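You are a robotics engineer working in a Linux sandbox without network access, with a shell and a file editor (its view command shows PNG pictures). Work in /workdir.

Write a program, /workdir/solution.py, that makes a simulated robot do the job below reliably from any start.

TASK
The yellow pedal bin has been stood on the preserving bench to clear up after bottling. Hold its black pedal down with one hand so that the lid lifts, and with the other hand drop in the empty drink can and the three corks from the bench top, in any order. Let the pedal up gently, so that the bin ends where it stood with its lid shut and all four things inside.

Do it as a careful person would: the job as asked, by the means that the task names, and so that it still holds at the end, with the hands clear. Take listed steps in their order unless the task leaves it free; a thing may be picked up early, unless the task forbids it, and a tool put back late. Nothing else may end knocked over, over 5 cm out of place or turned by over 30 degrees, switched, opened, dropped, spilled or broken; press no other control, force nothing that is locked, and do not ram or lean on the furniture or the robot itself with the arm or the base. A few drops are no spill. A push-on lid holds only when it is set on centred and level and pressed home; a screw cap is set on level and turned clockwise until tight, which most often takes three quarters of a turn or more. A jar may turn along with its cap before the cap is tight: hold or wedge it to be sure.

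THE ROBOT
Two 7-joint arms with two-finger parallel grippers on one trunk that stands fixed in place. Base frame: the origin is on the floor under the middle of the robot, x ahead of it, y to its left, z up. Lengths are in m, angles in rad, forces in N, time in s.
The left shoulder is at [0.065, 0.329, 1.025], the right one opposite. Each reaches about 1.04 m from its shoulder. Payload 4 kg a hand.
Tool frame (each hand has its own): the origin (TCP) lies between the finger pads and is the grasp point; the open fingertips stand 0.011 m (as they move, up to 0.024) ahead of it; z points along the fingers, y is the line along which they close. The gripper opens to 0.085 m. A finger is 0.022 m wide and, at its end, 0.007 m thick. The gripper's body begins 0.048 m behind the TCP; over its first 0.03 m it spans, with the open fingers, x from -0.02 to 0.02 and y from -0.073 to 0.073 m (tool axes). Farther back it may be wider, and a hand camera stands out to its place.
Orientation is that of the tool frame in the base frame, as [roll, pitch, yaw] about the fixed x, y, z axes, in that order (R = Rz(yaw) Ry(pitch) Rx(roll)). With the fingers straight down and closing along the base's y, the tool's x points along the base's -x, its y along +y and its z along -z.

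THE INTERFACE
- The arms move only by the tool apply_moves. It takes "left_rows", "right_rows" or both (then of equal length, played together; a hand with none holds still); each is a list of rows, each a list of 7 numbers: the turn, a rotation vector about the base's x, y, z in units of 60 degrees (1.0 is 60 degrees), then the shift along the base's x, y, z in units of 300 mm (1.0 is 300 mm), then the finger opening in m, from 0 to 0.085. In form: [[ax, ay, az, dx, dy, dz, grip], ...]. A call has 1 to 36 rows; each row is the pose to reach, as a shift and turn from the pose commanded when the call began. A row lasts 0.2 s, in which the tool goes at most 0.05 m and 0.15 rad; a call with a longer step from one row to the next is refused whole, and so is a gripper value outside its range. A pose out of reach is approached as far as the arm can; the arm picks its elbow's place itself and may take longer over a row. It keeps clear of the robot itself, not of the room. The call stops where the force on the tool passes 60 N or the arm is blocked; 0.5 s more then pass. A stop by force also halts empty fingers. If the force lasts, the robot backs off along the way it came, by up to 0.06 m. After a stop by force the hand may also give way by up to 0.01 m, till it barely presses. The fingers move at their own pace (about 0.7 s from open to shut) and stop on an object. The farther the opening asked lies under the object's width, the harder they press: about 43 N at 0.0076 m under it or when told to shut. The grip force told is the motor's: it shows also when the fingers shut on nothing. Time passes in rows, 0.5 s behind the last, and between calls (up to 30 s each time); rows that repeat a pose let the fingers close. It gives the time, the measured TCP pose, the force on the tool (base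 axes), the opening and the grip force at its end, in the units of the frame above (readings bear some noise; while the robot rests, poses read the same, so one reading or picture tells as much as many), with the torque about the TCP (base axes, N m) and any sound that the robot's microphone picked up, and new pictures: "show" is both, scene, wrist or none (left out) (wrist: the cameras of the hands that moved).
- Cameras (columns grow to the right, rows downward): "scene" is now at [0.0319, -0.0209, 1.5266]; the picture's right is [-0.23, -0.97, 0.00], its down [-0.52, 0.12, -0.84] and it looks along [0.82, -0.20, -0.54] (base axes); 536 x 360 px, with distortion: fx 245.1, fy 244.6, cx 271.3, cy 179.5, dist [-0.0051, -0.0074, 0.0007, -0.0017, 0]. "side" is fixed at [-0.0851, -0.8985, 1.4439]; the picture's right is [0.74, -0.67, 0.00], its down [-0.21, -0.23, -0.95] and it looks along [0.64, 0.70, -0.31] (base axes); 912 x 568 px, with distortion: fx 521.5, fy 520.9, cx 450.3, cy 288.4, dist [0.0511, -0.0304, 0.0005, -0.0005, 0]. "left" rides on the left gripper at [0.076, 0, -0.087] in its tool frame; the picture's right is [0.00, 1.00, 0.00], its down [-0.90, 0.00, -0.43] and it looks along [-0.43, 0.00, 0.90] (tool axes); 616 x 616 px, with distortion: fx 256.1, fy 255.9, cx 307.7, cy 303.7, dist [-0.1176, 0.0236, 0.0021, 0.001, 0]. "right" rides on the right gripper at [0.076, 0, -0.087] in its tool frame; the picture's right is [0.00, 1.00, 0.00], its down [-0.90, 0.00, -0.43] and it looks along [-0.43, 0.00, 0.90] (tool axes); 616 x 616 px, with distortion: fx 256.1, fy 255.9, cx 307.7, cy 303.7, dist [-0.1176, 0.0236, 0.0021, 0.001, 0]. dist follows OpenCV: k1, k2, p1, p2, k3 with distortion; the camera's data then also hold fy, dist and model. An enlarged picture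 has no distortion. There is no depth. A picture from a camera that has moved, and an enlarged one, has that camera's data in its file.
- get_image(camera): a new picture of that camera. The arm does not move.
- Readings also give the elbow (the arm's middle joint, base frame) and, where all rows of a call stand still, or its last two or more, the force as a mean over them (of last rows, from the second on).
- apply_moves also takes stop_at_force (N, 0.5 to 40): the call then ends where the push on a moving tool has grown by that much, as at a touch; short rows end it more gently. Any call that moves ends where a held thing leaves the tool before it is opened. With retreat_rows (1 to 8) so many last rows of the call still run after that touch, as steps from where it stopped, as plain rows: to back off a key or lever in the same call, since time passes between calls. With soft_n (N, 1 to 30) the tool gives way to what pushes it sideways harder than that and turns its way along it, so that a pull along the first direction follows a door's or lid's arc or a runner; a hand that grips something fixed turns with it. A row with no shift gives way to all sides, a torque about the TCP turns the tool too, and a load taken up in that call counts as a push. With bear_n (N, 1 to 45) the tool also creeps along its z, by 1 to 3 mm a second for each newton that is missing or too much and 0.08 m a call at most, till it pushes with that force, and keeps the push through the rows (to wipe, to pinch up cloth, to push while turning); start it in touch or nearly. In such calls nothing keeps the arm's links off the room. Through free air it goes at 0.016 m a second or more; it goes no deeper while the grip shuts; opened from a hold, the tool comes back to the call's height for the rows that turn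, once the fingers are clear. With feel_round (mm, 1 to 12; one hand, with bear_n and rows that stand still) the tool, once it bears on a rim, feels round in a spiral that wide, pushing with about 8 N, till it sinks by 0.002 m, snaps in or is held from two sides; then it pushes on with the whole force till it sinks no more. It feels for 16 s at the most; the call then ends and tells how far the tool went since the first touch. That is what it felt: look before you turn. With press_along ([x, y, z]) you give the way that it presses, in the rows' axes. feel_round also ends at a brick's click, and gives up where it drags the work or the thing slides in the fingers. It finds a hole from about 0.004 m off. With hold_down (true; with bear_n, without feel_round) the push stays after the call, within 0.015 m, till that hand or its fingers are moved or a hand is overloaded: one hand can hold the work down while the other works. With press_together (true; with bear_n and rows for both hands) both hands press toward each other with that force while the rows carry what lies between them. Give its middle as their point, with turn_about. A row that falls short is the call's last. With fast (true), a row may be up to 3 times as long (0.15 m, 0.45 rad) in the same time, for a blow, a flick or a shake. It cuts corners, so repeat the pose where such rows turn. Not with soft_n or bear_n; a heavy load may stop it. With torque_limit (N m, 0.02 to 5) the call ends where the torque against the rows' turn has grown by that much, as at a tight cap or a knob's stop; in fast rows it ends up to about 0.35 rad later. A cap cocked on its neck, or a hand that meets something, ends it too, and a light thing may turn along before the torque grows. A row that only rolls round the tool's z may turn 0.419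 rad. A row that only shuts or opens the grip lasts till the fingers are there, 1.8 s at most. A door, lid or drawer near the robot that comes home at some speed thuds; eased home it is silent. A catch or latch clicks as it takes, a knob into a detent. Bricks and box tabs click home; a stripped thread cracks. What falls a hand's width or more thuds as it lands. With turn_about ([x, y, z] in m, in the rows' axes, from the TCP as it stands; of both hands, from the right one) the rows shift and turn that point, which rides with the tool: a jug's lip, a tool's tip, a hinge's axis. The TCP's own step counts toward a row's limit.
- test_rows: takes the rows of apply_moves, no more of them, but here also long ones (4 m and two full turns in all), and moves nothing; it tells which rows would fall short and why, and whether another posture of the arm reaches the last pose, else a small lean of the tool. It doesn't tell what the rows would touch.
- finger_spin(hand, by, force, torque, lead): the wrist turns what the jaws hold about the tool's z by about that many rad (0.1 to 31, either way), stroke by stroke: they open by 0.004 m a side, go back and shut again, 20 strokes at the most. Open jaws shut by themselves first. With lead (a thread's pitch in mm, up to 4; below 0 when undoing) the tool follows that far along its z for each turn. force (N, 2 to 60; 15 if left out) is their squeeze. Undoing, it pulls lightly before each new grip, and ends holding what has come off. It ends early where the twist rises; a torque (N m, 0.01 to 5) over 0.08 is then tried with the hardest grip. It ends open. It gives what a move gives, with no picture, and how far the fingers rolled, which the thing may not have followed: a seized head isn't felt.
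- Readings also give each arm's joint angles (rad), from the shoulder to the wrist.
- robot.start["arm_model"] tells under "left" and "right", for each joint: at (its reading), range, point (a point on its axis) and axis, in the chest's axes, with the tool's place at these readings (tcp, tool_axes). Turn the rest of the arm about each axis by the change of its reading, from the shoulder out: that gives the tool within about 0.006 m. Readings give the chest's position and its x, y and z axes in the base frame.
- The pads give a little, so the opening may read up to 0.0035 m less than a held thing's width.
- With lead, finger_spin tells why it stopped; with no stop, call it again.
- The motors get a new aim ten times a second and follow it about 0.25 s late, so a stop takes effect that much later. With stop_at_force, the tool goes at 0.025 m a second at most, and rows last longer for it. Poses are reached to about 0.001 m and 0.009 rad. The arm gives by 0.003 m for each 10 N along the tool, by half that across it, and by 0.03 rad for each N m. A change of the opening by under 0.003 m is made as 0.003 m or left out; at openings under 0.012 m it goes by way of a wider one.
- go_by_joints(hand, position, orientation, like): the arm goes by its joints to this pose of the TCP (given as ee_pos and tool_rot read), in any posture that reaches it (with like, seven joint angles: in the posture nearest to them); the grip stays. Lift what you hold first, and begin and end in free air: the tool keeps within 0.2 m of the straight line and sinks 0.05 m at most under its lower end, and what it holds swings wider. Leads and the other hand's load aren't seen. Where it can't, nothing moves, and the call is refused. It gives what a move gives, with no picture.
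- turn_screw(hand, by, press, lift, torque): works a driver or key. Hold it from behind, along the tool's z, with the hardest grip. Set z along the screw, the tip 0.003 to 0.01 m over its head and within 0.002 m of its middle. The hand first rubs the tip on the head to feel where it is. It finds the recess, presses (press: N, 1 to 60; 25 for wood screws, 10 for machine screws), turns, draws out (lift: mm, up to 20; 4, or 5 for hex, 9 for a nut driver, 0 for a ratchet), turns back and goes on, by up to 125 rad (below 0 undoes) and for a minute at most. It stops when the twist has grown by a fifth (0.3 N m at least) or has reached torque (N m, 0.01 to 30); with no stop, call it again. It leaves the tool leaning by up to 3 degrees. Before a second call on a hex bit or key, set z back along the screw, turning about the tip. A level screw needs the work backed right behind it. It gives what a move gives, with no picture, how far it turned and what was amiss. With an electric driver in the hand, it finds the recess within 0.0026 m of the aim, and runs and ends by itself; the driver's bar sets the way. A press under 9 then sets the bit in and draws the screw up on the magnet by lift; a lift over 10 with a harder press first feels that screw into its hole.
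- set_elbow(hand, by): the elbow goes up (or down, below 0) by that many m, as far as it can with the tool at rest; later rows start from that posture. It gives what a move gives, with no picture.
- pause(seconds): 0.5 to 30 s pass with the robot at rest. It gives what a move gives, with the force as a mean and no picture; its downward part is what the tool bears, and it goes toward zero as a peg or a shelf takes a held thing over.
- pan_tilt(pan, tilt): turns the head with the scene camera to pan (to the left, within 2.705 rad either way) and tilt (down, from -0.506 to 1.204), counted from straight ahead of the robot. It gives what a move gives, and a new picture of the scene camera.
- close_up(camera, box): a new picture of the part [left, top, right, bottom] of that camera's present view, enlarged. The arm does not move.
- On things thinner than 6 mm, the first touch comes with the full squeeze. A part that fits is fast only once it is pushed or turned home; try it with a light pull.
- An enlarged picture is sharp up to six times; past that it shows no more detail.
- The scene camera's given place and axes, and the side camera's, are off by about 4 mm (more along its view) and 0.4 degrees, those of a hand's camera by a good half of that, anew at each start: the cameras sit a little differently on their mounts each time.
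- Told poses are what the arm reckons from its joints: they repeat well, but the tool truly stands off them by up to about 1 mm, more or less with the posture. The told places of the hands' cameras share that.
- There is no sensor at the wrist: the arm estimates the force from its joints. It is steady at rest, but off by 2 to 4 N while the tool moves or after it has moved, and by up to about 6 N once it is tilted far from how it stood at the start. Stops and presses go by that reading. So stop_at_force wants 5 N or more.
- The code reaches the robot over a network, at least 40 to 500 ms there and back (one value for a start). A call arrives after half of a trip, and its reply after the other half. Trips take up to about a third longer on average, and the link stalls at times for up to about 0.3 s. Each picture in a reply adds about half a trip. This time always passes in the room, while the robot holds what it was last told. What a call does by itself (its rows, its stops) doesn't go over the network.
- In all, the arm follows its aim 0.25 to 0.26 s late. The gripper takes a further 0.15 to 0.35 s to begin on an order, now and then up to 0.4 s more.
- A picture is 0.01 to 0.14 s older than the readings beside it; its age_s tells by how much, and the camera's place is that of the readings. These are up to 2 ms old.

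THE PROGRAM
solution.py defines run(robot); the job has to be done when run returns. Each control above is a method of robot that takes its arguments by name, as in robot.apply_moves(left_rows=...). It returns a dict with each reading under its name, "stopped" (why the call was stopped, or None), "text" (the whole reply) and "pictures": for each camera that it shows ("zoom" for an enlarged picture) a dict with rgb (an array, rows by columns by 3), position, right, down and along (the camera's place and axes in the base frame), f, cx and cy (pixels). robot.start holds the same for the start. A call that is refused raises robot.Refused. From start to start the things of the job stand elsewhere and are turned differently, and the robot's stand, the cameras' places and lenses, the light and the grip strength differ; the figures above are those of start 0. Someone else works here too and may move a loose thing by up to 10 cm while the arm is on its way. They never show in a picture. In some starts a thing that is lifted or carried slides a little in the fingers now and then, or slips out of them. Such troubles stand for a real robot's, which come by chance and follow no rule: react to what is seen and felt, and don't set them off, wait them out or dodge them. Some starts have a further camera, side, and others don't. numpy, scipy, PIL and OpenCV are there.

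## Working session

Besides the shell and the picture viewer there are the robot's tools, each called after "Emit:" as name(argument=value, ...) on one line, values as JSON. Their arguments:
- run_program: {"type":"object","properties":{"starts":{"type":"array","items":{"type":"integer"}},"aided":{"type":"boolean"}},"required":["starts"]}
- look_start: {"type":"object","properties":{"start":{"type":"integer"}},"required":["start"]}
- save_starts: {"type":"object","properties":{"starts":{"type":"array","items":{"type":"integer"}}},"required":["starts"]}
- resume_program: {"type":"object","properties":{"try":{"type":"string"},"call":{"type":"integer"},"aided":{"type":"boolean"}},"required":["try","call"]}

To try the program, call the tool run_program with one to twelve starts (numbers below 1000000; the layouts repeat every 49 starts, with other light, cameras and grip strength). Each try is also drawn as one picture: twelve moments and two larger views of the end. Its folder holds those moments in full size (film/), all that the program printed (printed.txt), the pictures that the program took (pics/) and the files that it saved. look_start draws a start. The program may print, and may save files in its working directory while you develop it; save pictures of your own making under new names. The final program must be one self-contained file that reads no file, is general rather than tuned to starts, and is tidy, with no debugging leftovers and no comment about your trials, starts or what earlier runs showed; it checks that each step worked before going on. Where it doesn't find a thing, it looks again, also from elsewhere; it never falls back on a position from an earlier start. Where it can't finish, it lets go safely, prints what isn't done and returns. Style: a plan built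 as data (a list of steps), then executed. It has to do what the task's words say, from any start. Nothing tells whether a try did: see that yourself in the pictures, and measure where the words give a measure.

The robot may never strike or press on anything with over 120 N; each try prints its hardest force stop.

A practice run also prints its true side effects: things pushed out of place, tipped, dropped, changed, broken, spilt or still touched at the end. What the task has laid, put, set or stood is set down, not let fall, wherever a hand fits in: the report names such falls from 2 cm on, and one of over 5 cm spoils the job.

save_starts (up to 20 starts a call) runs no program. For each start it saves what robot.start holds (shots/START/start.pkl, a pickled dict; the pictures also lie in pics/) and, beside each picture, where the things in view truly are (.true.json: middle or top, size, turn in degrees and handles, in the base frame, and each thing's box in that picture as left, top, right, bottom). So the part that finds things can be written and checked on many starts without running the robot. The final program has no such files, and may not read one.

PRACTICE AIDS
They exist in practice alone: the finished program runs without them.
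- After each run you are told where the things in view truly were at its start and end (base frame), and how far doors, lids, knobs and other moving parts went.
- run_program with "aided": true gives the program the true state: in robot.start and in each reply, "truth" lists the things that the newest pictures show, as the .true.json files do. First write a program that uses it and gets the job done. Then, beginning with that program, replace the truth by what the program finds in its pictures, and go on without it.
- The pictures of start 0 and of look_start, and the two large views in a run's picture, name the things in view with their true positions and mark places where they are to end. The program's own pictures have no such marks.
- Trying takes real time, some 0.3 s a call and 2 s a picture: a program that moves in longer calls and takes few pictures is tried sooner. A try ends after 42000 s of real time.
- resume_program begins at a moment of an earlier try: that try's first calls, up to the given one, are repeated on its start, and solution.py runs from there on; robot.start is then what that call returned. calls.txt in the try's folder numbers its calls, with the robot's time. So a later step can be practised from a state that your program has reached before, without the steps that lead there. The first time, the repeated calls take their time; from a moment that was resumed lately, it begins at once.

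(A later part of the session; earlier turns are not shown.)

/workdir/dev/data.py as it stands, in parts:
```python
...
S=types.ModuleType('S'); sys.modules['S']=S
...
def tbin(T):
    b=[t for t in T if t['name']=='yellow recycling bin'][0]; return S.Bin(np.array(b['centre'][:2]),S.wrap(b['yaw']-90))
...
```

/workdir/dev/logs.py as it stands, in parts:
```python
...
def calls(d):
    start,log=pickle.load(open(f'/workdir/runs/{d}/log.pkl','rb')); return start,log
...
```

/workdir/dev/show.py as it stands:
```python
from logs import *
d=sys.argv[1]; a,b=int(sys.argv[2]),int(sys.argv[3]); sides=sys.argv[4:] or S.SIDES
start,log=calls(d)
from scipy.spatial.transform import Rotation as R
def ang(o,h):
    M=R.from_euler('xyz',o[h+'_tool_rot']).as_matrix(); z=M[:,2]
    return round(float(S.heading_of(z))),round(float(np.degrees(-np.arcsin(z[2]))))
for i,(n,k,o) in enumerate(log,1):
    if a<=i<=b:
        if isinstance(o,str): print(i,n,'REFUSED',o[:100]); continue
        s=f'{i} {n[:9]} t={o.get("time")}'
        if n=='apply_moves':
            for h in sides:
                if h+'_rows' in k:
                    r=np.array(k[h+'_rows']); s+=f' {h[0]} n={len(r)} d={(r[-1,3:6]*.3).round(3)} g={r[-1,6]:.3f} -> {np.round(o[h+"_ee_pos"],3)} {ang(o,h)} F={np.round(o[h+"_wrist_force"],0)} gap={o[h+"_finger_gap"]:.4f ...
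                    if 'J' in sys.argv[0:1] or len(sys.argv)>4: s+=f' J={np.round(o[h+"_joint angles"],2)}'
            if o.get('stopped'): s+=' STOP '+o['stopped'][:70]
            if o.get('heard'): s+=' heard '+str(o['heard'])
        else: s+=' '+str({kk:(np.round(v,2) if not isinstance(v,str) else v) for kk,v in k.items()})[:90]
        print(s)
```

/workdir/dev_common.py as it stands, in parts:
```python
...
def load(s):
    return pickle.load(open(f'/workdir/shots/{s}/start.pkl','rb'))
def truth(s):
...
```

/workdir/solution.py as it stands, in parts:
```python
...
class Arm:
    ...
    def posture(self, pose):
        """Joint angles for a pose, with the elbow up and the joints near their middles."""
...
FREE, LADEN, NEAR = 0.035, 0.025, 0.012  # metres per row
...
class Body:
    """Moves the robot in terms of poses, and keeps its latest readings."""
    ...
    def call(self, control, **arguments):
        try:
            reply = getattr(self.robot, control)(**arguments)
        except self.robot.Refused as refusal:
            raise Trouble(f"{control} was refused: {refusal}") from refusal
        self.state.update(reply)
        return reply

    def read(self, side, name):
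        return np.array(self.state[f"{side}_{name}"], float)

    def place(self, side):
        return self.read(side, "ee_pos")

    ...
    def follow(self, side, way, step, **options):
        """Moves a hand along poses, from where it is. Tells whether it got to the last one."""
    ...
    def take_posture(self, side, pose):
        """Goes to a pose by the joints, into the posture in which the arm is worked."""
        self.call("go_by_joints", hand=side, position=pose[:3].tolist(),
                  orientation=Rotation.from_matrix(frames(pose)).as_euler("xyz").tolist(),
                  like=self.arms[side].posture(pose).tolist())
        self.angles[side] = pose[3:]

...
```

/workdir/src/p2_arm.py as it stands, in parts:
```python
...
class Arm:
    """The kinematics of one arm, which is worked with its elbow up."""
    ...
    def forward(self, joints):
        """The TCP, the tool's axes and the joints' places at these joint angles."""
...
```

```bash
cd /workdir/dev && cat > t_dls.py <<'E'
from logs import *
from scipy.spatial.transform import Rotation as R
def jac(a,J):
    turn=np.eye(3); ax=[]
    turns=R.from_rotvec(a.joint_axes*(J-a.zero)[:,None]).as_matrix()
    for k,own in enumerate(turns):
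        ax.append(turn@a.joint_axes[k]); turn=turn@own
    tcp,axes,pl=a.forward(J); ax=np.array(ax)
    return tcp,axes,np.r_[np.cross(ax,tcp-np.array(pl)).T,ax.T]
for d in sys.argv[1:]:
    start,log=calls(d); arms={h:S.Arm(start,h) for h in S.SIDES}; prev=dict(start)
    for i,(n,k,o) in enumerate(log,1):
        if isinstance(o,str): continue
        if n=='apply_moves' and not o['stopped'] and i<110:
            for h in S.SIDES:
                if h+'_rows' in k and np.linalg.norm(k[h+'_rows'][-1][:6])>0.5:
                    a=arms[h]; J=J0=np.array(prev[h+'_joint angles']); p0,A0,_=jac(a,J)
                    for r in np.array(k[h+'_rows']):
                        p=p0+.3*r[3:6]; A=R.from_rotvec(r[:3]*np.pi/3).as_matrix()@A0
                        for _ in range(3):
                            t,ax,M=jac(a,J); e=np.r_[p-t,R.from_matrix(A@ax.T).as_rotvec()]
                            J=J+M.T@np.linalg.solve(M@M.T+1e-4*np.eye(6),e)
                    print(i,h,J0.round(1),np.array(o[h+'_joint angles']).round(1),J.round(1))
        prev.update(o)
E
python3 t_dls.py 017_start6
```

```text
1 left [-1.9 -0.4 -1.3  1.6 -0.4  1.7 -2.6] [-1.7 -0.1 -0.4  1.7 -0.1  1.6 -1.8] [-1.8 -0.1 -0.4  1.7 -0.1  1.6 -1.8]
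1 right [-1.9 -0.4 -1.3  1.6 -0.4  1.7 -2.6] [-1.8 -0.2 -0.8  1.7 -0.1  1.6 -2.2] [-1.8 -0.2 -0.8  1.7 -0.1  1.6 -2.2]
12 right [-0.8 -0.1 -0.   1.7 -0.   1.6  0. ] [-0.2  0.3 -0.5  1.6  0.2  0.9 -0.2] [-0.2  0.3 -0.6  1.6  0.3  0.9 -0.2]
24 left [-1.2 -0.1 -0.   1.7  0.   1.6  0. ] [-0.5  0.8 -0.1  1.6 -1.1  1.3  2.3] [-0.6  0.8 -0.1  1.6 -1.1  1.3  2.3]
25 right [ 0.2  0.3 -0.5  1.6  0.3  0.9 -0.5] [-0.1  1.4 -1.3  0.7  0.3  0.8  1.1] [-0.1  1.4 -1.3  0.7  0.3  0.8  1.1]
46 left [-0.5  1.  -0.   1.1 -1.1  1.4  2.1] [-0.9 -0.1  0.3  1.7  0.   1.6 -0.1] [-0.8 -0.1  0.3  1.7  0.   1.6 -0.1]
47 right [-0.4  1.3 -1.4  1.1  0.3  0.7  1.1] [-1.5 -0.2 -0.7  1.7 -0.1  1.6  0.2] [-1.7 -0.2 -0.8  1.7 -0.1  1.6  0.2]
48 right [-1.5 -0.2 -0.7  1.7 -0.1  1.6  0.2] [-0.2  1.2 -1.4  0.9  0.6  0.9  0.7] [-0.2  1.3 -1.4  0.9  0.7  0.9  0.7]
65 left [-0.9 -0.1  0.3  1.7  0.   1.6 -0.1] [-0.2  0.4 -1.   2.1  1.3  1.  -1.9] [-0.2  0.4 -1.1  2.1  1.3  1.  -1.9]
71 left [-0.2  0.5 -1.   2.1  1.4  0.9 -2. ] [ 0.4  0.5 -0.6  1.3  1.7  1.4 -1.7] [ 0.4  0.5 -0.7  1.3  1.7  1.5 -1.7]
76 left [ 0.4  0.5 -0.6  1.3  1.7  1.4 -1.7] [ 0.1  0.7 -1.1  1.3  0.8  1.2 -0.7] [ 0.2  0.7 -1.1  1.3  0.8  1.2 -0.7]
82 left [ 0.2  0.8 -1.   1.3  0.9  1.1 -0.8] [ 0.7  0.7 -0.4  0.9  1.6  1.6 -1.5] [ 0.7  0.7 -0.4  0.9  1.6  1.6 -1.5]
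87 left [ 0.7  0.7 -0.4  0.9  1.6  1.6 -1.5] [-0.2  0.4 -0.6  1.8  0.6  1.  -1.4] [-0.2  0.3 -0.6  1.8  0.6  1.  -1.4]
93 left [-0.2  0.4 -0.5  1.8  0.7  0.9 -1.4] [ 0.5  0.5 -0.5  1.3  1.6  1.3 -1.7] [ 0.5  0.5 -0.5  1.3  1.6  1.3 -1.7]
98 left [ 0.5  0.5 -0.4  1.3  1.6  1.3 -1.7] [-0.4  0.3  0.1  1.8 -0.3  0.7  0.7] [-0.3  0.3  0.3  1.8 -0.4  0.7  0.8]
104 left [-0.4  0.4  0.1  1.8 -0.4  0.6  0.8] [-0.1 -0.1 -0.5  1.9  0.9  0.6 -1.2] [ 0.  -0.1 -0.4  1.9  0.9  0.6 -1.2]
105 left [-0.1 -0.1 -0.5  1.9  0.9  0.6 -1.2] [ 0.4  0.5 -0.7  1.3  1.7  1.4 -1.7] [ 0.4  0.5 -0.7  1.3  1.7  1.5 -1.7]
```

```bash
cd /workdir && cp -r src src_bak2 && cat > dev/exp1.py <<'E'

def run(robot):
    import pickle, re
    np.set_printoptions(precision=3, suppress=True, linewidth=200)
    start, log = pickle.load(open('/workdir/runs/017_start19/log.pkl', 'rb'))
    st = dict(start)
    for n, k, o in log[:28]: st.update(o)
    st.update(robot.start)
    class R:
        Refused = robot.Refused
        def __getattr__(s, n): return getattr(robot, n)
    r = R(); r.start = dict(st); r.start['arm_model'] = start['arm_model']; r.start['chest position'] = start['chest position']
    b = Body(r); a = b.arms['left']; t = [b.state['time']]
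    def rep(name):
        o = b.state
        print(name, 'dt %.1f' % (o['time'] - t[0]), b.place('left'), b.read('left', 'joint angles').round(2), 'R', b.place('right'), b.read('right', 'wrist_force'), o['stopped'],
              [l for l in o['text'].splitlines() if not re.match(r'(left|right)[_ ]j|(left|right)_|time|chest|head', l)])
        t[0] = o['time']
    def gj(p):
        p = np.array(p, float); print('like', a.posture(p).round(2))
        try: b.take_posture('left', p); rep('gj')
        except Trouble as e: print(p, e)
    gj([.40, .45, 1.14, 20, 70, 0])
    gj([.45, .40, 1.12, 10, 60, 0])
    gj([.46, .39, 1.11, 10, 60, 0])
    gj([.52, .25, 0.98, -10, 60, 0])
    gj([.52, .25, 0.92, -10, 60, 0])
    gj([.52, .25, 0.895, -10, 60, 0])
    b.follow('left', [np.array([.52, .25, 0.98, -10, 60, 0])], FREE); rep('follow')
    b.follow('left', [np.array([.5, .1, 1.15, 20, 20, 0])], FREE); rep('follow')
    b.call('set_elbow', hand='left', by=0.3); rep('elbow')
    b.call('set_elbow', hand='left', by=0.3); rep('elbow')
    gj([.5, .1, 1.15, 20, 20, 0])
    gj([.55, -.02, 1.28, 8, 12, 0])
    gj([.60, -.05, 1.28, 8, 12, 0])
    gj([.67, -.04, 1.28, 8, 12, 0])
    gj([.55, -.02, 1.28, 8, 12, 0])
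    gj([.52, -.02, 1.10, -10, 20, 0])
    gj([.55, -.02, 1.10, -10, 20, 0])
E
cat src/p*.py dev/exp1.py > solution.py; sed -n 26,30p runs/017_start19/calls.txt
```

```text
26 49.2 s apply_moves
27 50.5 s apply_moves
28 51.6 s pan_tilt
29 57.1 s apply_moves
30 57.2 s get_image
```

Emit:
resume_program(try="017_start19", call=28)

```text
start 19: the program ran to its end; ended at 82 s after 17 calls; force stops 0; side effects: can bin pedal is still touched; picture: runs/018_start19/film.png
truly, at the start (base frame, m): empty lemonade can middle [0.555, -0.235, 0.917], turned 51.0 degrees; yellow recycling bin middle [0.705, -0.013, 1.032], turned 2.0 degrees; cork middle [0.603, 0.299, 0.881], turned 124.0 degrees; cork middle [0.602, 0.156, 0.881], turned -74.0 degrees; cork middle [0.853, 0.265, 0.881], turned -9.0 degrees; vinegar cruet middle [0.55, 0.416, 0.902], turned -90.0 degrees; lettuce middle [0.55, 0.6, 0.906], turned -90.0 degrees; vinegar crock tap middle [0.765, 0.38, 1.043], turned to 0.0 degrees (shut 0.0, open 90.0); yellow recycling bin pedal middle [0.709, -0.163, 0.899], turned to -0.0 degrees (shut 0.0, open 6.0)
truly, at the end (base frame, m): empty lemonade can middle [0.555, -0.235, 0.917], turned 51.0 degrees; yellow recycling bin middle [0.705, -0.013, 1.032], turned 2.0 degrees; cork middle [0.603, 0.299, 0.881], turned 124.0 degrees; cork middle [0.602, 0.156, 0.881], turned -74.0 degrees; cork middle [0.853, 0.265, 0.881], turned -9.0 degrees; yellow recycling bin pedal middle [0.709, -0.162, 0.871], turned to 6.5 degrees (shut 0.0, open 6.0); can crusher middle [0.838, -0.42, 0.934], turned -90.0 degrees; box of cat biscuits middle [0.614, -0.154, 0.625], turned -89.0 degrees; yellow recycling bin lid middle [0.702, 0.078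, 1.331], turned to 68.2 degrees (shut 0.0, open 94.0); box of cat biscuits middle [0.524, -0.153, 0.625], turned -89.0 degrees; tin of cat food middle [0.623, -0.005, 0.555], turned -74.0 degrees; can crusher lever middle [0.929, -0.42, 1.123], turned to 85.0 degrees (shut 0.0, open 85.0); tall glass middle [0.605, -0.378, 0.563], turned -84.0 degrees; tin of cat food middle [0.527, -0.007, 0.555], turned -77.0 degrees; tall glass middle [0.521, -0.38, 0.563], turned -72.0 degrees; tin of cat food middle [0.623, 0.09, 0.555], turned -85.0 degrees
truly, parts that move: vinegar crock tap turns from 0 (shut) to 90 (open) degrees: 0 at the start, 0 to 0 on the way, 0 at the end; yellow recycling bin pedal turns from 0 (shut) to 6 (open) degrees: -0 at the start, -0 to 6.5 on the way, 6.5 at the end; yellow recycling bin lid turns from 0 (shut) to 94 (open) degrees: -0 at the start, -0 to 68.2 on the way, 68.2 at the end; can crusher lever turns from 0 (shut) to 85 (open) degrees: 85 at the start, 85 to 85 on the way, 85 at the end; empty preserving jar lid turns from 0 (shut) to 115 (open) degrees: -0 at the start, -0 to -0 on the way, -0 at the end; empty preserving jar clip turns from 0 (shut) to 110 (open) degrees: -0 at the start, -0 to -0 on the way, -0 at the end; jar of mirabelles clip turns from 0 (shut) to 110 (open) degrees: -0 at the start, -0 to -0 on the way, -0 at the end
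4 -0.05]
gj dt 1.0 [0.46 0.39 1.11] [-0.18 -0.13 -0.04  1.91  0.02  0.85 -0.04] R [ 0.707 -0.178  0.899] [-4.2  0.8 21. ] None []
like [ 0.17  0.15  0.    2.08 -0.01  0.39  0.02]
gj dt 2.2 [0.519 0.249 0.979] [ 0.15  0.16 -0.03  2.08  0.01  0.39 -0.01] R [ 0.707 -0.178  0.899] [-4.2  1.  21.1] None []
like [ 0.17  0.27  0.    2.18 -0.02  0.17  0.03]
gj dt 1.4 [0.519 0.25  0.92 ] [ 0.15  0.27 -0.02  2.18  0.02  0.17 -0.02] R [ 0.707 -0.178  0.899] [-4.4  0.7 21.3] None []
like [ 0.17  0.33  0.    2.22 -0.06  0.07  0.06]
gj dt 1.1 [0.519 0.249 0.895] [ 0.16  0.33 -0.01  2.22  0.02  0.07 -0.02] R [ 0.707 -0.178  0.899] [-4.2  0.8 21.1] None []
follow dt 2.0 [0.52  0.25  0.979] [ 0.19  0.16  0.03  2.08 -0.04  0.38  0.05] R [ 0.707 -0.178  0.899] [-4.4  0.7 21.2] None []
follow dt 3.5 [0.5   0.099 1.151] [ 1.18  0.26  0.11  1.89  1.31  1.25 -2.09] R [ 0.707 -0.178  0.899] [-3.9  0.9 20.8] None []
elbow dt 0.9 [0.5  0.1  1.15] [ 1.18  0.26  0.11  1.9   1.32  1.25 -2.09] R [ 0.707 -0.178  0.899] [-4.1  0.9 21.1] None ['left hand out of reach, approached as far as the arm can: row 1']
elbow dt 0.9 [0.5  0.1  1.15] [ 1.18  0.26  0.11  1.9   1.32  1.25 -2.09] R [ 0.707 -0.178  0.899] [-4.2  0.8 21.1] None ['left hand out of reach, approached as far as the arm can: row 1']
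like [ 1.1   0.26 -0.    1.9   1.34  1.28 -2.11]
gj dt 1.2 [0.5   0.1   1.149] [ 1.09  0.26 -0.01  1.9   1.34  1.28 -2.1 ] R [ 0.707 -0.178  0.899] [-4.3  0.7 21.2] None []
like [ 1.12  0.32 -0.    1.51  1.44  1.22 -1.77]
gj dt 2.6 [ 0.55 -0.02  1.28] [ 1.09  0.32 -0.03  1.5   1.44  1.23 -1.77] R [ 0.707 -0.178  0.899] [-4.2  0.8 21.2] None []
like [ 1.05  0.44 -0.    1.33  1.43  1.16 -1.7 ]
gj dt 1.4 [ 0.6  -0.05  1.28] [ 1.04  0.44 -0.02  1.33  1.43  1.17 -1.7 ] R [ 0.707 -0.178  0.899] [-4.2  0.9 21.1] None []
like [ 0.92  0.51  0.    1.21  1.42  1.05 -1.63]
gj dt 1.9 [ 0.67 -0.04  1.28] [ 0.92  0.51  0.    1.21  1.41  1.04 -1.62] R [ 0.707 -0.178  0.899] [-4.1  0.9 21. ] None []
like [ 1.12  0.32 -0.    1.51  1.44  1.22 -1.77]
gj dt 2.3 [ 0.55 -0.02  1.28] [ 1.09  0.32 -0.03  1.5   1.44  1.23 -1.77] R [ 0.707 -0.178  0.899] [-4.2  0.8 21.1] None []
like [ 1.04  0.3   0.    2.05  1.82  0.83 -2.32]
gj dt 2.4 [ 0.521 -0.019  1.1  ] [ 0.99  0.3  -0.06  2.05  1.83  0.85 -2.33] R [ 0.707 -0.178  0.899] [-4.2  0.8 21.3] None []
like [ 0.97  0.33 -0.    2.01  1.87  0.78 -2.32]
gj dt 1.8 [ 0.549 -0.02   1.101] [ 0.94  0.33 -0.04  2.01  1.88  0.8  -2.32] R [ 0.707 -0.178  0.899] [-4.   1.  20.9] None []
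```

```bash
cd /workdir && ls . src dev | head -70 && head -5 runs/018_start19/printed.txt | cut -c1-250 && diff -rq src src_bak2; cd dev; grep -v '^press\|^ease\|^squeeze\|^arc' ../runs/017_start36/trace.txt | cut -c1-260 | head -60
```

```text
.:
__pycache__
build.sh
dev
dev_common.py
pics
runs
shots
solution.py
src
src_bak1
src_bak2
start0
starts.txt
view

dev:
cam.py
collect.py
data.py
exp1.py
explib.py
kin.py
logs.py
meas.py
replay.py
rooms.py
show.py
t_19.py
t_col.py
t_crock.py
t_dbg.py
t_dls.py
t_elbow.py
t_hand.py
t_head.py
t_plan.py
t_st.py
t_start.py
t_sv.py
t_v.py
wrap.py

src:
p1_base.py
p2_arm.py
p3_see.py
p4_find.py
p5_poses.py
p6_plan.py
p7_body.py
p8_job.py
like [-0.34 -0.14 -0.    1.75  0.    1.19 -0.01]
gj dt 2.4 [0.4   0.449 1.14 ] [-0.34 -0.14 -0.    1.74  0.01  1.19 -0.02] R [ 0.707 -0.178  0.899] [-4.4  0.8 21.3] None []
like [-0.19 -0.16 -0.    1.9  -0.01  0.88  0.01]
gj dt 1.8 [0.45 0.4  1.12] [-0.19 -0.16 -0.    1.9  -0.01  0.88  0.02] R [ 0.707 -0.178  0.899] [-4.2  0.8 21.3] None []
like [-0.14 -0.14 -0.    1.91  0.02  0.84 -0.05]
step get_ready [] 0.0
step survey [] 18.2
Approach(turn=np.float64(-90.0), pedal_hand='right', cost=np.float64(8.089242592996685), moves=[], things=[Thing(kind='can', xy=array([ 0.556, -0.124]), lying=None), Thing(kind='cork', xy=array([0.616, 0.023]), lying=None), Thing(kind='cork', xy=array([0.581, 
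step turn_bin [np.float64(-90.0)] 19.9
stroke -10.0 {'left': array([ 83.892,   0.96 , -38.608,  14.   ,   0.   ]), 'right': array([-111.108,    0.96 ,   31.392,   26.   ,    0.   ])} turned -10.5206905258093 off [0.001 0.005]
stroke -10.0 {'left': array([ 84.252,   0.96 , -45.748,  14.   ,   0.   ]), 'right': array([-105.748,    0.96 ,   31.752,   26.   ,    0.   ])} turned -18.64537912095267 off [0.009 0.004]
stroke -15.0 {'left': array([ 89.289,   0.96 , -45.711,  14.   ,   0.   ]), 'right': array([-105.711,    0.96 ,   31.789,   26.   ,    0.   ])} turned -24.903725232047577 off [ 0.018 -0.002]
stroke -10.0 {'left': array([ 84.016,   0.96 , -38.484,  14.   ,   0.   ]), 'right': array([-110.984,    0.96 ,   31.516,   26.   ,    0.   ])} turned -24.95566831248226 off [ 0.023 -0.004]
stroke -10.0 {'left': array([ 83.97,   0.96, -38.53,  14.  ,   0.  ]), 'right': array([-111.03,    0.96,   31.47,   26.  ,    0.  ])} turned -24.30440628876738 off [ 0.024 -0.004]
stroke -10.0 {'left': array([ 93.972,   0.96 , -46.028,  14.   ,   0.   ]), 'right': array([-106.028,    0.96 ,   23.972,   26.   ,    0.   ])} turned -29.532480872034654 off [0.02  0.001]
stroke -10.0 {'left': array([ 84.214,   0.96 , -38.286,  14.   ,   0.   ]), 'right': array([-110.786,    0.96 ,   31.714,   26.   ,    0.   ])} turned -31.64352100356436 off [ 0.016 -0.003]
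stroke -10.0 {'left': array([ 88.977,   0.96 , -46.023,  14.   ,   0.   ]), 'right': array([-111.023,    0.96 ,   31.477,   26.   ,    0.   ])} turned -36.52698496656498 off [0.015 0.001]
stroke -10.0 {'left': array([ 89.172,   0.96 , -45.828,  14.   ,   0.   ]), 'right': array([-110.828,    0.96 ,   31.672,   26.   ,    0.   ])} turned -43.263809151490534 off [0.013 0.001]
stroke -10.0 {'left': array([ 89.181,   0.96 , -45.819,  14.   ,   0.   ]), 'right': array([-105.819,    0.96 ,   31.681,   26.   ,    0.   ])} turned -44.572553196133555 off [0.014 0.003]
stroke -10.0 {'left': array([ 89.273,   0.96 , -45.727,  14.   ,   0.   ]), 'right': array([-110.727,    0.96 ,   31.773,   26.   ,    0.   ])} turned -45.453195195911604 off [ 0.022 -0.002]
stroke -10.0 {'left': array([ 84.111,   0.96 , -38.389,  14.   ,   0.   ]), 'right': array([-110.889,    0.96 ,   31.611,   26.   ,    0.   ])} turned -44.48788420023553 off [0.015 0.001]
stroke -10.0 {'left': array([ 89.166,   0.96 , -45.834,  14.   ,   0.   ]), 'right': array([-110.834,    0.96 ,   31.666,   26.   ,    0.   ])} turned -45.82568312632739 off [ 0.021 -0.002]
stroke -10.0 {'left': array([ 84.054,   0.96 , -38.446,  14.   ,   0.   ]), 'right': array([-110.946,    0.96 ,   31.554,   26.   ,    0.   ])} turned -46.04644964690283 off [ 0.019 -0.002]
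stroke -10.0 {'left': array([ 84.073,   0.96 , -38.427,  14.   ,   0.   ]), 'right': array([-110.927,    0.96 ,   31.573,   26.   ,    0.   ])} turned -46.662213699176505 off [ 0.019 -0.003]
stroke -10.0 {'left': array([ 83.985,   0.96 , -38.515,  14.   ,   0.   ]), 'right': array([-111.015,    0.96 ,   31.485,   26.   ,    0.   ])} turned -46.39135476268814 off [ 0.015 -0.001]
stroke -10.0 {'left': array([ 89.086,   0.96 , -45.914,  14.   ,   0.   ]), 'right': array([-110.914,    0.96 ,   31.586,   26.   ,    0.   ])} turned -46.98318294584152 off [ 0.02  -0.002]
stroke -10.0 {'left': array([ 84.064,   0.96 , -38.436,  14.   ,   0.   ]), 'right': array([-110.936,    0.96 ,   31.564,   26.   ,    0.   ])} turned -46.053520114000634 off [ 0.021 -0.002]
stroke -10.0 {'left': array([ 84.084,   0.96 , -38.416,  14.   ,   0.   ]), 'right': array([-110.916,    0.96 ,   31.584,   26.   ,    0.   ])} turned -46.70054943132192 off [ 0.02  -0.002]
stroke -10.0 {'left': array([ 84.034,   0.96 , -38.466,  14.   ,   0.   ]), 'right': array([-110.966,    0.96 ,   31.534,   26.   ,    0.   ])} turned -46.85999836949037 off [ 0.017 -0.003]
stroke -10.0 {'left': array([ 88.999,   0.96 , -46.001,  14.   ,   0.   ]), 'right': array([-111.001,    0.96 ,   31.499,   26.   ,    0.   ])} turned -46.74669236475023 off [ 0.02  -0.002]
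stroke -10.0 {'left': array([ 84.037,   0.96 , -38.463,  14.   ,   0.   ]), 'right': array([-110.963,    0.96 ,   31.537,   26.   ,    0.   ])} turned -46.16572428130203 off [ 0.017 -0.003]
stroke -10.0 {'left': array([ 88.967,   0.96 , -46.033,  14.   ,   0.   ]), 'right': array([-111.033,    0.96 ,   31.467,   26.   ,    0.   ])} turned -46.449813427859795 off [ 0.021 -0.003]
stroke -10.0 {'left': array([ 83.999,   0.96 , -38.501,  14.   ,   0.   ]), 'right': array([-111.001,    0.96 ,   31.499,   26.   ,    0.   ])} turned -45.42548897221289 off [ 0.016 -0.001]
stroke -10.0 {'left': array([ 89.072,   0.96 , -45.928,  14.   ,   0.   ]), 'right': array([-110.928,    0.96 ,   31.572,   26.   ,    0.   ])} turned -45.51466273717645 off [ 0.02  -0.002]
stroke -10.0 {'left': array([ 84.041,   0.96 , -38.459,  14.   ,   0.   ]), 'right': array([-110.959,    0.96 ,   31.541,   26.   ,    0.   ])} turned -45.78335439238094 off [ 0.02  -0.002]
stroke -10.0 {'left': array([ 84.039,   0.96 , -38.461,  14.   ,   0.   ]), 'right': array([-110.961,    0.96 ,   31.539,   26.   ,    0.   ])} turned -46.09718249063309 off [ 0.019 -0.004]
stroke -10.0 {'left': array([ 83.913,   0.96 , -38.587,  14.   ,   0.   ]), 'right': array([-111.087,    0.96 ,   31.413,   26.   ,    0.   ])} turned -46.748660408775834 off [ 0.018 -0.001]
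stroke -10.0 {'left': array([ 89.115,   0.96 , -45.885,  14.   ,   0.   ]), 'right': array([-110.885,    0.96 ,   31.615,   26.   ,    0.   ])} turned -46.13119468459209 off [ 0.019 -0.003]
stroke -10.0 {'left': array([ 83.986,   0.96 , -38.514,  14.   ,   0.   ]), 'right': array([-111.014,    0.96 ,   31.486,   26.   ,    0.   ])} turned -47.95561142021329 off [ 0.021 -0.004]
step put_back [] 435.0
step park [] 435.0
step ease_pedal_up [] 447.4
step park [] 447.4
step check_lid_shut [] 447.4
step survey [] 448.5
Approach(turn=np.float64(-105.0), pedal_hand='left', cost=np.float64(10.135978204010922), moves=[('left', Thing(kind='cork', xy=array([0.582, 0.467]), lying=None), array([ 0.699, -0.07 ])), ('left', Thing(kind='cork', xy=array([0.778, 0.212]), lying=None), arr
step move_over ['left', Thing(kind='cork', xy=array([0.582, 0.467]), lying=None), array([ 0.699, -0.07 ])] 449.8
step move_over ['left', Thing(kind='cork', xy=array([0.778, 0.212]), lying=None), array([ 0.699, -0.19 ])] 515.8
step turn_bin [np.float64(-155.08908589076867)] 539.2
stroke -10.0 {'left': array([ 88.957,   0.96 , -38.543,  14.   ,   0.   ]), 'right': array([-111.043,    0.96 ,   23.957,   26.   ,    0.   ])} turned -51.673423688438234 off [0.014 0.005]
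stroke -10.0 {'left': array([ 89.431,   0.96 , -45.569,  14.   ,   0.   ]), 'right': array([-105.569,    0.96 ,   31.931,   26.   ,    0.   ])} turned -55.876190615437125 off [0.002 0.003]
stroke -15.0 {'left': array([ 89.133,   0.96 , -45.867,  14.   ,   0.   ]), 'right': array([-105.867,    0.96 ,   31.633,   26.   ,    0.   ])} turned -68.73374187175914 off [0.012 0.003]
stroke -10.0 {'left': array([ 89.3 ,   0.96, -45.7 ,  14.  ,   0.  ]), 'right': array([-105.7 ,    0.96,   31.8 ,   26.  ,    0.  ])} turned -71.33708649136777 off [ 0.019 -0.   ]
stroke -10.0 {'left': array([ 89.164,   0.96 , -45.836,  14.   ,   0.   ]), 'right': array([-110.836,    0.96 ,   31.664,   26.   ,    0.   ])} turned -70.39409797111004 off [ 0.021 -0.004]
stroke -10.0 {'left': array([ 83.974,   0.96 , -38.526,  14.   ,   0.   ]), 'right': array([-111.026,    0.96 ,   31.474,   26.   ,    0.   ])} turned -69.97299401365511 off [ 0.02  -0.006]
stroke -10.0 {'left': array([ 83.861,   0.96 , -38.639,  14.   ,   0.   ]), 'right': array([-111.139,    0.96 ,   31.361,   26.   ,    0.   ])} turned -69.72189002620989 off [ 0.02  -0.002]
stroke -10.0 {'left': array([ 84.056,   0.96 , -38.444,  14.   ,   0.   ]), 'right': array([-110.944,    0.96 ,   31.556,   26.   ,    0.   ])} turned -67.98166579959376 off [ 0.019 -0.004]
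stroke -10.0 {'left': array([ 83.945,   0.96 , -38.555,  14.   ,   0.   ]), 'right': array([-111.055,    0.96 ,   31.445,   26.   ,    0.   ])} turned -69.03328080836847 off [ 0.021 -0.005]
stroke -10.0 {'left': array([ 83.915,   0.96 , -38.585,  14.   ,   0.   ]), 'right': array([-111.085,    0.96 ,   31.415,   26.   ,    0.   ])} turned -68.67311518600899 off [ 0.023 -0.002]
stroke -10.0 {'left': array([ 84.095,   0.96 , -38.405,  14.   ,   0.   ]), 'right': array([-110.905,    0.96 ,   31.595,   26.   ,    0.   ])} turned -66.58880817172472 off [ 0.017 -0.001]
stroke -10.0 {'left': array([ 89.071,   0.96 , -45.929,  14.   ,   0.   ]), 'right': array([-110.929,    0.96 ,   31.571,   26.   ,    0.   ])} turned -68.52023989988957 off [ 0.024 -0.005]
stroke -10.0 {'left': array([ 93.948,   0.96 , -46.052,  14.   ,   0.   ]), 'right': array([-106.052,    0.96 ,   23.948,   26.   ,    0.   ])} turned -66.71691339991325 off [ 0.024 -0.002]
stroke -10.0 {'left': array([ 84.1 ,   0.96, -38.4 ,  14.  ,   0.  ]), 'right': array([-110.9 ,    0.96,   31.6 ,   26.  ,    0.  ])} turned -65.90114041784817 off [ 0.02  -0.002]
stroke -10.0 {'left': array([ 84.061,   0.96 , -38.439,  14.   ,   0.   ]), 'right': array([-110.939,    0.96 ,   31.561,   26.   ,    0.   ])} turned -64.6155736906462 off [ 0.016 -0.003]
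stroke -15.0 {'left': array([ 93.985,   0.96 , -46.015,  14.   ,   0.   ]), 'right': array([-106.015,    0.96 ,   31.485,   26.   ,    0.   ])} turned -69.16137734085733 off [ 0.028 -0.004]
```

```bash
cd /workdir/dev; for s in 4 35; do echo == $s; cat ../runs/017_start$s/printed.txt; grep -v '^press\|^ease\|^squeeze\|^arc' ../runs/017_start$s/trace.txt | cut -c1-200 | head -48; done
```

```text
== 4
a cork is left for later: a cork could not be picked up
drop_in: the lid has come down
Done.
real 1669 cpu 102 calls 286
step get_ready [] 0.0
step survey [] 16.9
Approach(turn=np.float64(-60.0), pedal_hand='right', cost=np.float64(5.975172389059634), moves=[], things=[Thing(kind='cork', xy=array([0.525, 0.009]), lying=None), Thing(kind='can', xy=array([ 0.549,
step turn_bin [np.float64(-60.0)] 18.5
stroke -20.0 {'left': array([130.336,   0.96 , -17.164,  38.   ,   0.   ]), 'right': array([-69.664,   0.96 ,  52.836,  26.   ,   0.   ])} turned -18.34334830438931 off [0.003 0.002]
stroke -20.0 {'left': array([130.259,   0.96 , -17.241,  38.   ,   0.   ]), 'right': array([-69.741,   0.96 ,  52.759,  26.   ,   0.   ])} turned -36.89745118699872 off [0.014 0.004]
stroke -15.0 {'left': array([135.28,   0.96, -24.72,  38.  ,   0.  ]), 'right': array([-59.72,   0.96,  52.78,  14.  ,   0.  ])} turned -52.454659472486014 off [0.007 0.001]
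stroke -8.383711697237763 {'left': array([120.148,   0.96 , -17.352,  38.   ,   0.   ]), 'right': array([-69.852,   0.96 ,  52.648,  26.   ,   0.   ])} turned -60.16474607977108 off [ 0.004 -0.   ]
step press_pedal ['right'] 99.8
   [ 67 apply_moves 120.7 None ['heard: click'] ]
step drop_in ['left', Thing(kind='cork', xy=array([0.525, 0.009]), lying=None)] 124.2
   [ 80 apply_moves 148.1 None ['heard: thud'] ]
step drop_in ['left', Thing(kind='can', xy=array([ 0.553, -0.087]), lying=None)] 149.4
   [ 91 apply_moves 170.9 None ['heard: thud'] ]
step drop_in ['left', Thing(kind='cork', xy=array([0.612, 0.355]), lying=None)] 172.1
   [ 96 apply_moves 179.2 stopped in row 2 (left hand): the force on the tool changed by as much as was asked; the commanded pose now lies on the row's line, as far along as the tool got [] ]
   [ 102 apply_moves 186.7 stopped in row 2 (left hand): the force on the tool changed by as much as was asked; the commanded pose now lies on the row's line, as far along as the tool got [] ]
   [ 108 apply_moves 194.1 stopped in row 4 (left hand): the force on the tool changed by as much as was asked; the commanded pose now lies on the row's line, as far along as the tool got [] ]
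step drop_in ['left', Thing(kind='cork', xy=array([0.594, 0.504]), lying=None)] 197.0
step put_back [] 216.0
step park [] 229.1
step ease_pedal_up [] 232.8
step park [] 296.8
step check_lid_shut [] 301.9
step survey [] 303.1
Approach(turn=np.float64(0.0), pedal_hand='right', cost=np.float64(7.60713503699704), moves=[('left', Thing(kind='cork', xy=array([0.62 , 0.352]), lying=None), array([0.557, 0.236]))], things=[Thing(k
step move_over ['left', Thing(kind='cork', xy=array([0.62 , 0.352]), lying=None), array([0.557, 0.236])] 304.3
step press_pedal ['right'] 358.1
   [ 176 apply_moves 384.6 None ['heard: click'] ]
step drop_in ['left', Thing(kind='cork', xy=array([0.56 , 0.236]), lying=None)] 388.1
   [ 189 apply_moves 410.6 None ['heard: thud'] ]
step drop_in ['left', Thing(kind='cork', xy=array([0.586, 0.513]), lying=None)] 411.9
   [ 201 apply_moves 438.6 None ['heard: thud'] ]
step put_back [] 440.0
step park [] 440.0
step ease_pedal_up [] 446.0
step park [] 519.0
step check_lid_shut [] 524.1
step survey [] 525.2
Approach(turn=0.0, pedal_hand='', cost=10.0, moves=[], things=[])
step turn_back [] 526.5
stroke 20.0 {'left': array([110.184,   0.96 , -17.316,  38.   ,   0.   ]), 'right': array([-89.816,   0.96 ,  52.684,  26.   ,   0.   ])} turned -49.09865640945162 off [0.014 0.009]
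stroke 15.0 {'left': array([115.555,   0.96 , -16.945,  38.   ,   0.   ]), 'right': array([-74.445,   0.96 ,  53.055,  14.   ,   0.   ])} turned -40.82100973678476 off [0.008 0.003]
stroke 20.0 {'left': array([110.277,   0.96 , -17.223,  38.   ,   0.   ]), 'right': array([-89.723,   0.96 ,  52.777,  26.   ,   0.   ])} turned -28.055981009054193 off [0.018 0.007]
stroke 15.0 {'left': array([115.406,   0.96 , -17.094,  38.   ,   0.   ]), 'right': array([-74.594,   0.96 ,  52.906,  14.   ,   0.   ])} turned -18.400102321546314 off [0.011 0.004]
stroke 15.0 {'left': array([120.314,   0.96 , -24.686,  38.   ,   0.   ]), 'right': array([-74.686,   0.96 ,  52.814,  14.   ,   0.   ])} turned -6.690863989622327 off [0.004 0.001]
stroke 7.434293321802586 {'left': array([110.172,   0.96 , -17.328,  38.   ,   0.   ]), 'right': array([-79.828,   0.96 ,  52.672,  26.   ,   0.   ])} turned -1.7022169969924885 off [0.002 0.001]
step park [] 633.4
== 35
a can has slipped out of the fingers
a cork has slipped out of the fingers
Done.
real 1240 cpu 19 calls 202
step get_ready [] 0.0
step survey [] 18.8
Approach(turn=np.float64(120.0), pedal_hand='right', cost=np.float64(7.137468939133507), moves=[], things=[Thing(kind='can', xy=array([ 0.505, -0.29 ]), lying=None), Thing(kind='cork', xy=array([0.598
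step turn_bin [np.float64(120.0)] 20.6
stroke 40.0 {'left': array([ 75.251,   0.96 , -39.749,  26.   ,   0.   ]), 'right': array([-119.749,    0.96 ,   37.751,   26.   ,    0.   ])} turned 40.615977412623096 off [0.011 0.001]
stroke 35.0 {'left': array([ 75.588,   0.96 , -39.412,  26.   ,   0.   ]), 'right': array([-114.412,    0.96 ,   38.088,   26.   ,    0.   ])} turned 67.21452925079802 off [0.018 0.002]
stroke 40.0 {'left': array([ 75.679,   0.96 , -39.321,  26.   ,   0.   ]), 'right': array([-119.321,    0.96 ,   38.179,   26.   ,    0.   ])} turned 98.42787825458038 off [0.025 0.005]
stroke 23.96902416157736 {'left': array([ 80.876,   0.96 , -39.124,  26.   ,   0.   ]), 'right': array([-109.124,    0.96 ,   38.376,   26.   ,    0.   ])} turned 120.53795615905108 off [0.004 0.002]
step press_pedal ['right'] 121.0
   [ 66 apply_moves 142.4 None ['heard: click'] ]
step drop_in ['left', Thing(kind='can', xy=array([ 0.505, -0.29 ]), lying=None)] 146.3
   [ 76 apply_moves 166.8 stopped in row 16 (left hand): the held thing left the tool; the commanded pose is now the measured one ['heard: thud'] ]
   [ 89 apply_moves 192.8 None ['heard: thud'] ]
step drop_in ['left', Thing(kind='cork', xy=array([0.591, 0.217]), lying=None)] 194.4
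   [ 97 apply_moves 209.6 stopped in row 8 (left hand): the held thing left the tool; the commanded pose is now the measured one ['heard: thud'] ]
   [ 110 apply_moves 233.5 None ['heard: thud, thud'] ]
step drop_in ['left', Thing(kind='cork', xy=array([0.471, 0.496]), lying=None)] 234.8
   [ 122 apply_moves 262.0 None ['heard: thud'] ]
step drop_in ['left', Thing(kind='cork', xy=array([0.779, 0.123]), lying=None)] 263.5
   [ 133 apply_moves 285.7 None ['heard: thud, thud'] ]
step put_back [] 287.0
step park [] 287.0
step ease_pedal_up [] 293.3
step park [] 350.2
step check_lid_shut [] 356.1
step survey [] 357.3
Approach(turn=0.0, pedal_hand='', cost=10.0, moves=[], things=[])
step turn_back [] 358.8
stroke -40.0 {'left': array([115.572,   0.96 , -39.428,  26.   ,   0.   ]), 'right': array([-79.428,   0.96 ,  38.072,  26.   ,   0.   ])} turned 74.9649812967265 off [-0.018  0.007]
stroke -45.0 {'left': array([120.795,   0.96 , -46.705,  38.   ,   0.   ]), 'right': array([-74.205,   0.96 ,  45.795,  26.   ,   0.   ])} turned 26.259165578101005 off [ 0.018 -0.001]
stroke -29.17685064233445 {'left': array([110.493,   0.96 , -39.507,  26.   ,   0.   ]), 'right': array([-79.507,   0.96 ,  37.993,  26.   ,   0.   ])} turned -6.742655654477318 off [-0.007 -0.001]
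stroke 7.491839616085908 {'left': array([ 90.376,   0.96 , -47.124,  26.   ,   0.   ]), 'right': array([-99.624,   0.96 ,  45.376,  26.   ,   0.   ])} turned 1.891342701588627 off [0.01  0.001]
stroke -2.10149189065403 {'left': array([ 90.547,   0.96 , -39.453,  26.   ,   0.   ]), 'right': array([-94.453,   0.96 ,  45.547,  26.   ,   0.   ])} turned -0.6900642710632212 off [0.004 0.002]
step park [] 466.9
```

```bash
cd /workdir/dev; python3 show.py 017_start4 93 112 left | cut -c1-215; python3 show.py 017_start36 38 56 left right| cut -c1-400; python3 - <<'E'
from logs import *
start,log=calls('017_start36')
print(sum('out of reach' in o['text'] for n,k,o in log if n=='apply_moves'))
for i,(n,k,o) in enumerate(log[:120],1):
    if n=='apply_moves' and 'out of reach' in o['text']: print(i,[l for l in o['text'].splitlines() if 'reach' in l])
print(tbin(truth(36)))
E
```

```text
93 apply_mov t=176.0 l n=15 d=[-0.203  0.271 -0.328] g=0.048 -> [0.569 0.345 0.989] (13, 67) F=[-2.  1. -1.] gap=0.0485 gf=0 J=[-0.63  0.44 -0.91  1.77  0.69  0.83 -0.8 ]
94 get_image t=None {'camera': 'left'}
95 apply_mov t=177.7 l n=4 d=[ 0.02   0.003 -0.037] g=0.048 -> [0.589 0.347 0.955] (14, 67) F=[-1. -0.  0.] gap=0.0511 gf=1 J=[-0.54  0.51 -0.82  1.77  0.78  0.77 -0.87]
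96 apply_mov t=179.2 l n=6 d=[ 0.022  0.006 -0.059] g=0.048 -> [0.594 0.348 0.944] (12, 68) F=[-2.  0.  3.] gap=0.0485 gf=0 J=[-0.54  0.53 -0.81  1.77  0.78  0.75 -0.87] STOP stopped in row 2 (left hand): the force 
97 apply_mov t=180.2 l n=2 d=[0. 0. 0.] g=0.048 -> [0.593 0.348 0.944] (12, 68) F=[-1.  0.  3.] gap=0.0485 gf=0 J=[-0.54  0.53 -0.81  1.77  0.78  0.74 -0.87]
98 apply_mov t=181.8 l n=5 d=[-0.019 -0.004  0.044] g=0.048 -> [0.573 0.345 0.988] (12, 67) F=[-2. -1. -2.] gap=0.0485 gf=0 J=[-0.6   0.43 -0.87  1.77  0.67  0.81 -0.8 ]
99 apply_mov t=183.4 l n=1 d=[ 0. -0.  0.] g=0.048 -> [0.574 0.345 0.989] (13, 68) F=[-2.  0. -2.] gap=0.0485 gf=0 J=[-0.6   0.44 -0.88  1.75  0.67  0.83 -0.78]
100 get_image t=None {'camera': 'left'}
101 apply_mov t=185.1 l n=4 d=[ 0.016  0.002 -0.037] g=0.048 -> [0.589 0.347 0.951] (12, 68) F=[-1.  1.  2.] gap=0.0500 gf=1 J=[-0.55  0.51 -0.82  1.77  0.77  0.76 -0.86]
102 apply_mov t=186.7 l n=5 d=[ 0.023  0.006 -0.055] g=0.048 -> [0.593 0.347 0.945] (14, 67) F=[-2. -1.  1.] gap=0.0485 gf=0 J=[-0.51  0.52 -0.78  1.78  0.79  0.74 -0.89] STOP stopped in row 2 (left hand): the force
103 apply_mov t=187.7 l n=2 d=[0. 0. 0.] g=0.048 -> [0.592 0.348 0.945] (13, 67) F=[-2. -2.  2.] gap=0.0485 gf=0 J=[-0.52  0.52 -0.79  1.78  0.78  0.73 -0.89]
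104 apply_mov t=189.1 l n=4 d=[-0.018 -0.003  0.044] g=0.048 -> [0.574 0.344 0.988] (12, 68) F=[-1.  2. -1.] gap=0.0485 gf=0 J=[-0.6   0.44 -0.87  1.75  0.66  0.82 -0.78]
105 apply_mov t=189.9 l n=1 d=[0. 0. 0.] g=0.048 -> [0.575 0.344 0.988] (12, 67) F=[-1.  2. -2.] gap=0.0485 gf=0 J=[-0.6   0.43 -0.87  1.76  0.67  0.81 -0.78]
106 get_image t=None {'camera': 'left'}
107 apply_mov t=191.7 l n=4 d=[ 0.015  0.003 -0.036] g=0.048 -> [0.591 0.348 0.959] (13, 67) F=[-1.  2.  8.] gap=0.0503 gf=2 J=[-0.54  0.5  -0.81  1.77  0.76  0.76 -0.85]
108 apply_mov t=194.1 l n=6 d=[ 0.021  0.005 -0.063] g=0.048 -> [0.599 0.35  0.927] (14, 68) F=[-2.  2.  1.] gap=0.0485 gf=0 J=[-0.49  0.56 -0.74  1.77  0.81  0.71 -0.9 ] STOP stopped in row 4 (left hand): the force
109 apply_mov t=195.1 l n=2 d=[0. 0. 0.] g=0.048 -> [0.598 0.35  0.927] (13, 68) F=[-0.  1.  2.] gap=0.0485 gf=0 J=[-0.49  0.55 -0.75  1.78  0.81  0.71 -0.9 ]
110 apply_mov t=197.0 l n=6 d=[-0.024 -0.006  0.062] g=0.048 -> [0.574 0.344 0.988] (11, 68) F=[-2.  1. -1.] gap=0.0485 gf=0 J=[-0.6   0.43 -0.86  1.76  0.65  0.8  -0.76]
111 apply_mov t=198.6 l n=5 d=[-0.021  0.147  0.001] g=0.048 -> [0.553 0.491 0.988] (17, 67) F=[-3.  0. -0.] gap=0.0485 gf=0 J=[-0.96  0.45 -0.9   1.75  0.58  0.77 -0.5 ]
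112 get_image t=None {'camera': 'left'}
38 apply_mov t=84.6 l n=11 d=[0.016 0.058 0.   ] g=0.000 -> [ 0.967 -0.008  0.966] (-46, 14) F=[-1. -1.  0.] gap=0.0000 gf=30 J=[-0.03  1.6  -1.7   0.53  0.88  0.41  0.84] r n=11 d=[-0.031 -0.052  0.   ] g=0.000 -> [ 0.834 -0.338  0.969] (32, 26) F=[ 2.  1. -1.] gap=0.0000 gf=32 J=[-0.8   1.18 -1.17  1.38  0.53  0.2   0.61]
39 pan_tilt t=85.7 {'pan': np.float64(-0.19), 'tilt': np.float64(0.66)}
40 close_up t=None {'camera': 'scene', 'box': array([204,  55, 332, 202])}
41 get_image t=None {'camera': 'left'}
42 get_image t=None {'camera': 'right'}
43 apply_mov t=88.2 l n=2 d=[-0.009  0.002 -0.001] g=0.000 -> [ 0.957 -0.006  0.964] (-38, 14) F=[-2. -0. -0.] gap=0.0000 gf=30 J=[-0.08  1.45 -1.21  0.77  0.93  0.09  0.3 ]
44 apply_mov t=89.2 r n=2 d=[ 0.045 -0.014  0.   ] g=0.000 -> [ 0.879 -0.351  0.97 ] (32, 26) F=[ 1.  2. -1.] gap=0.0000 gf=31 J=[-0.73  1.27 -1.23  1.17  0.53  0.34  0.68]
45 apply_mov t=92.8 l n=15 d=[-0.006 -0.06  -0.   ] g=0.000 -> [ 0.96  -0.046  0.964] (-37, 14) F=[-1. 16. -1.] gap=0.0000 gf=30 J=[ 0.04  1.41 -1.03  0.7   0.86  0.04  0.19] r n=15 d=[ 0.022  0.056 -0.001] g=0.000 -> [ 0.901 -0.316  0.969] (30, 26) F=[ -6. -13.  -2.] gap=0.0000 gf=31 J=[-0.63  1.24 -1.13  1.13  0.52  0.26  0.6 ]
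46 apply_mov t=94.8 l n=7 d=[-0.005 -0.     0.   ] g=0.000 -> [ 0.955 -0.05   0.965] (-37, 14) F=[ 3. 12. -0.] gap=0.0000 gf=30 J=[ 0.04  1.39 -0.97  0.73  0.83  0.    0.15] r n=7 d=[-0.04   0.011  0.   ] g=0.000 -> [ 0.862 -0.294  0.968] (31, 26) F=[ 0. -7. -0.] gap=0.0000 gf=31 J=[-0.66  1.16 -1.07  1.33  0.5   0.13  0.55]
47 apply_mov t=97.7 l n=11 d=[0.017 0.058 0.   ] g=0.000 -> [ 0.963 -0.008  0.965] (-39, 14) F=[-2. -1. -1.] gap=0.0000 gf=30 J=[-0.06  1.47 -1.25  0.73  0.92  0.12  0.35] r n=11 d=[-0.031 -0.051  0.   ] g=0.000 -> [ 0.831 -0.336  0.968] (32, 26) F=[ 2.  3. -2.] gap=0.0000 gf=31 J=[-0.8   1.18 -1.17  1.4   0.52  0.18  0.61]
48 pan_tilt t=98.8 {'pan': np.float64(-0.19), 'tilt': np.float64(0.66)}
49 close_up t=None {'camera': 'scene', 'box': array([205,  54, 332, 201])}
50 get_image t=None {'camera': 'left'}
51 get_image t=None {'camera': 'right'}
52 apply_mov t=100.7 l n=1 d=[0. 0. 0.] g=0.000 -> [ 0.963 -0.009  0.964] (-39, 14) F=[-1. -0. -1.] gap=0.0000 gf=30 J=[-0.06  1.47 -1.26  0.72  0.92  0.13  0.36]
53 apply_mov t=101.8 r n=2 d=[ 0.054 -0.018  0.   ] g=0.000 -> [ 0.885 -0.354  0.968] (32, 26) F=[ 0.  2. -2.] gap=0.0000 gf=31 J=[-0.72  1.28 -1.22  1.14  0.53  0.35  0.69]
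54 apply_mov t=105.6 l n=16 d=[-0.007 -0.059  0.   ] g=0.000 -> [ 0.964 -0.048  0.965] (-37, 14) F=[-0. 15. -2.] gap=0.0000 gf=30 J=[ 0.05  1.44 -1.09  0.66  0.87  0.07  0.23] r n=16 d=[0.022 0.056 0.001] g=0.000 -> [ 0.906 -0.318  0.969] (30, 26) F=[ -6. -15.  -1.] gap=0.0000 gf=32 J=[-0.62  1.24 -1.13  1.11  0.52  0.28  0.61]
55 apply_mov t=107.5 l n=7 d=[-0.012  0.002  0.   ] g=0.000 -> [ 0.954 -0.049  0.965] (-37, 14) F=[ 6. 11. -3.] gap=0.0000 gf=30 J=[ 0.04  1.38 -0.96  0.74  0.82 -0.    0.16] r n=7 d=[-0.047  0.014  0.   ] g=0.000 -> [ 0.861 -0.295  0.97 ] (30, 26) F=[ 2. -8.  0.] gap=0.0000 gf=31 J=[-0.66  1.14 -1.06  1.34  0.5   0.13  0.54]
56 apply_mov t=110.5 l n=11 d=[0.017 0.058 0.   ] g=0.000 -> [ 0.962 -0.007  0.964] (-39, 14) F=[-0. -0. -0.] gap=0.0000 gf=30 J=[-0.06  1.47 -1.25  0.74  0.92  0.11  0.35] r n=11 d=[-0.031 -0.051  0.   ] g=0.000 -> [ 0.829 -0.335  0.97 ] (32, 26) F=[ 1.  3. -0.] gap=0.0000 gf=32 J=[-0.8   1.17 -1.16  1.41  0.52  0.18  0.6 ]
1
Bin(xy=array([ 0.945, -0.188]), yaw=-89.0, is_open=False)
```

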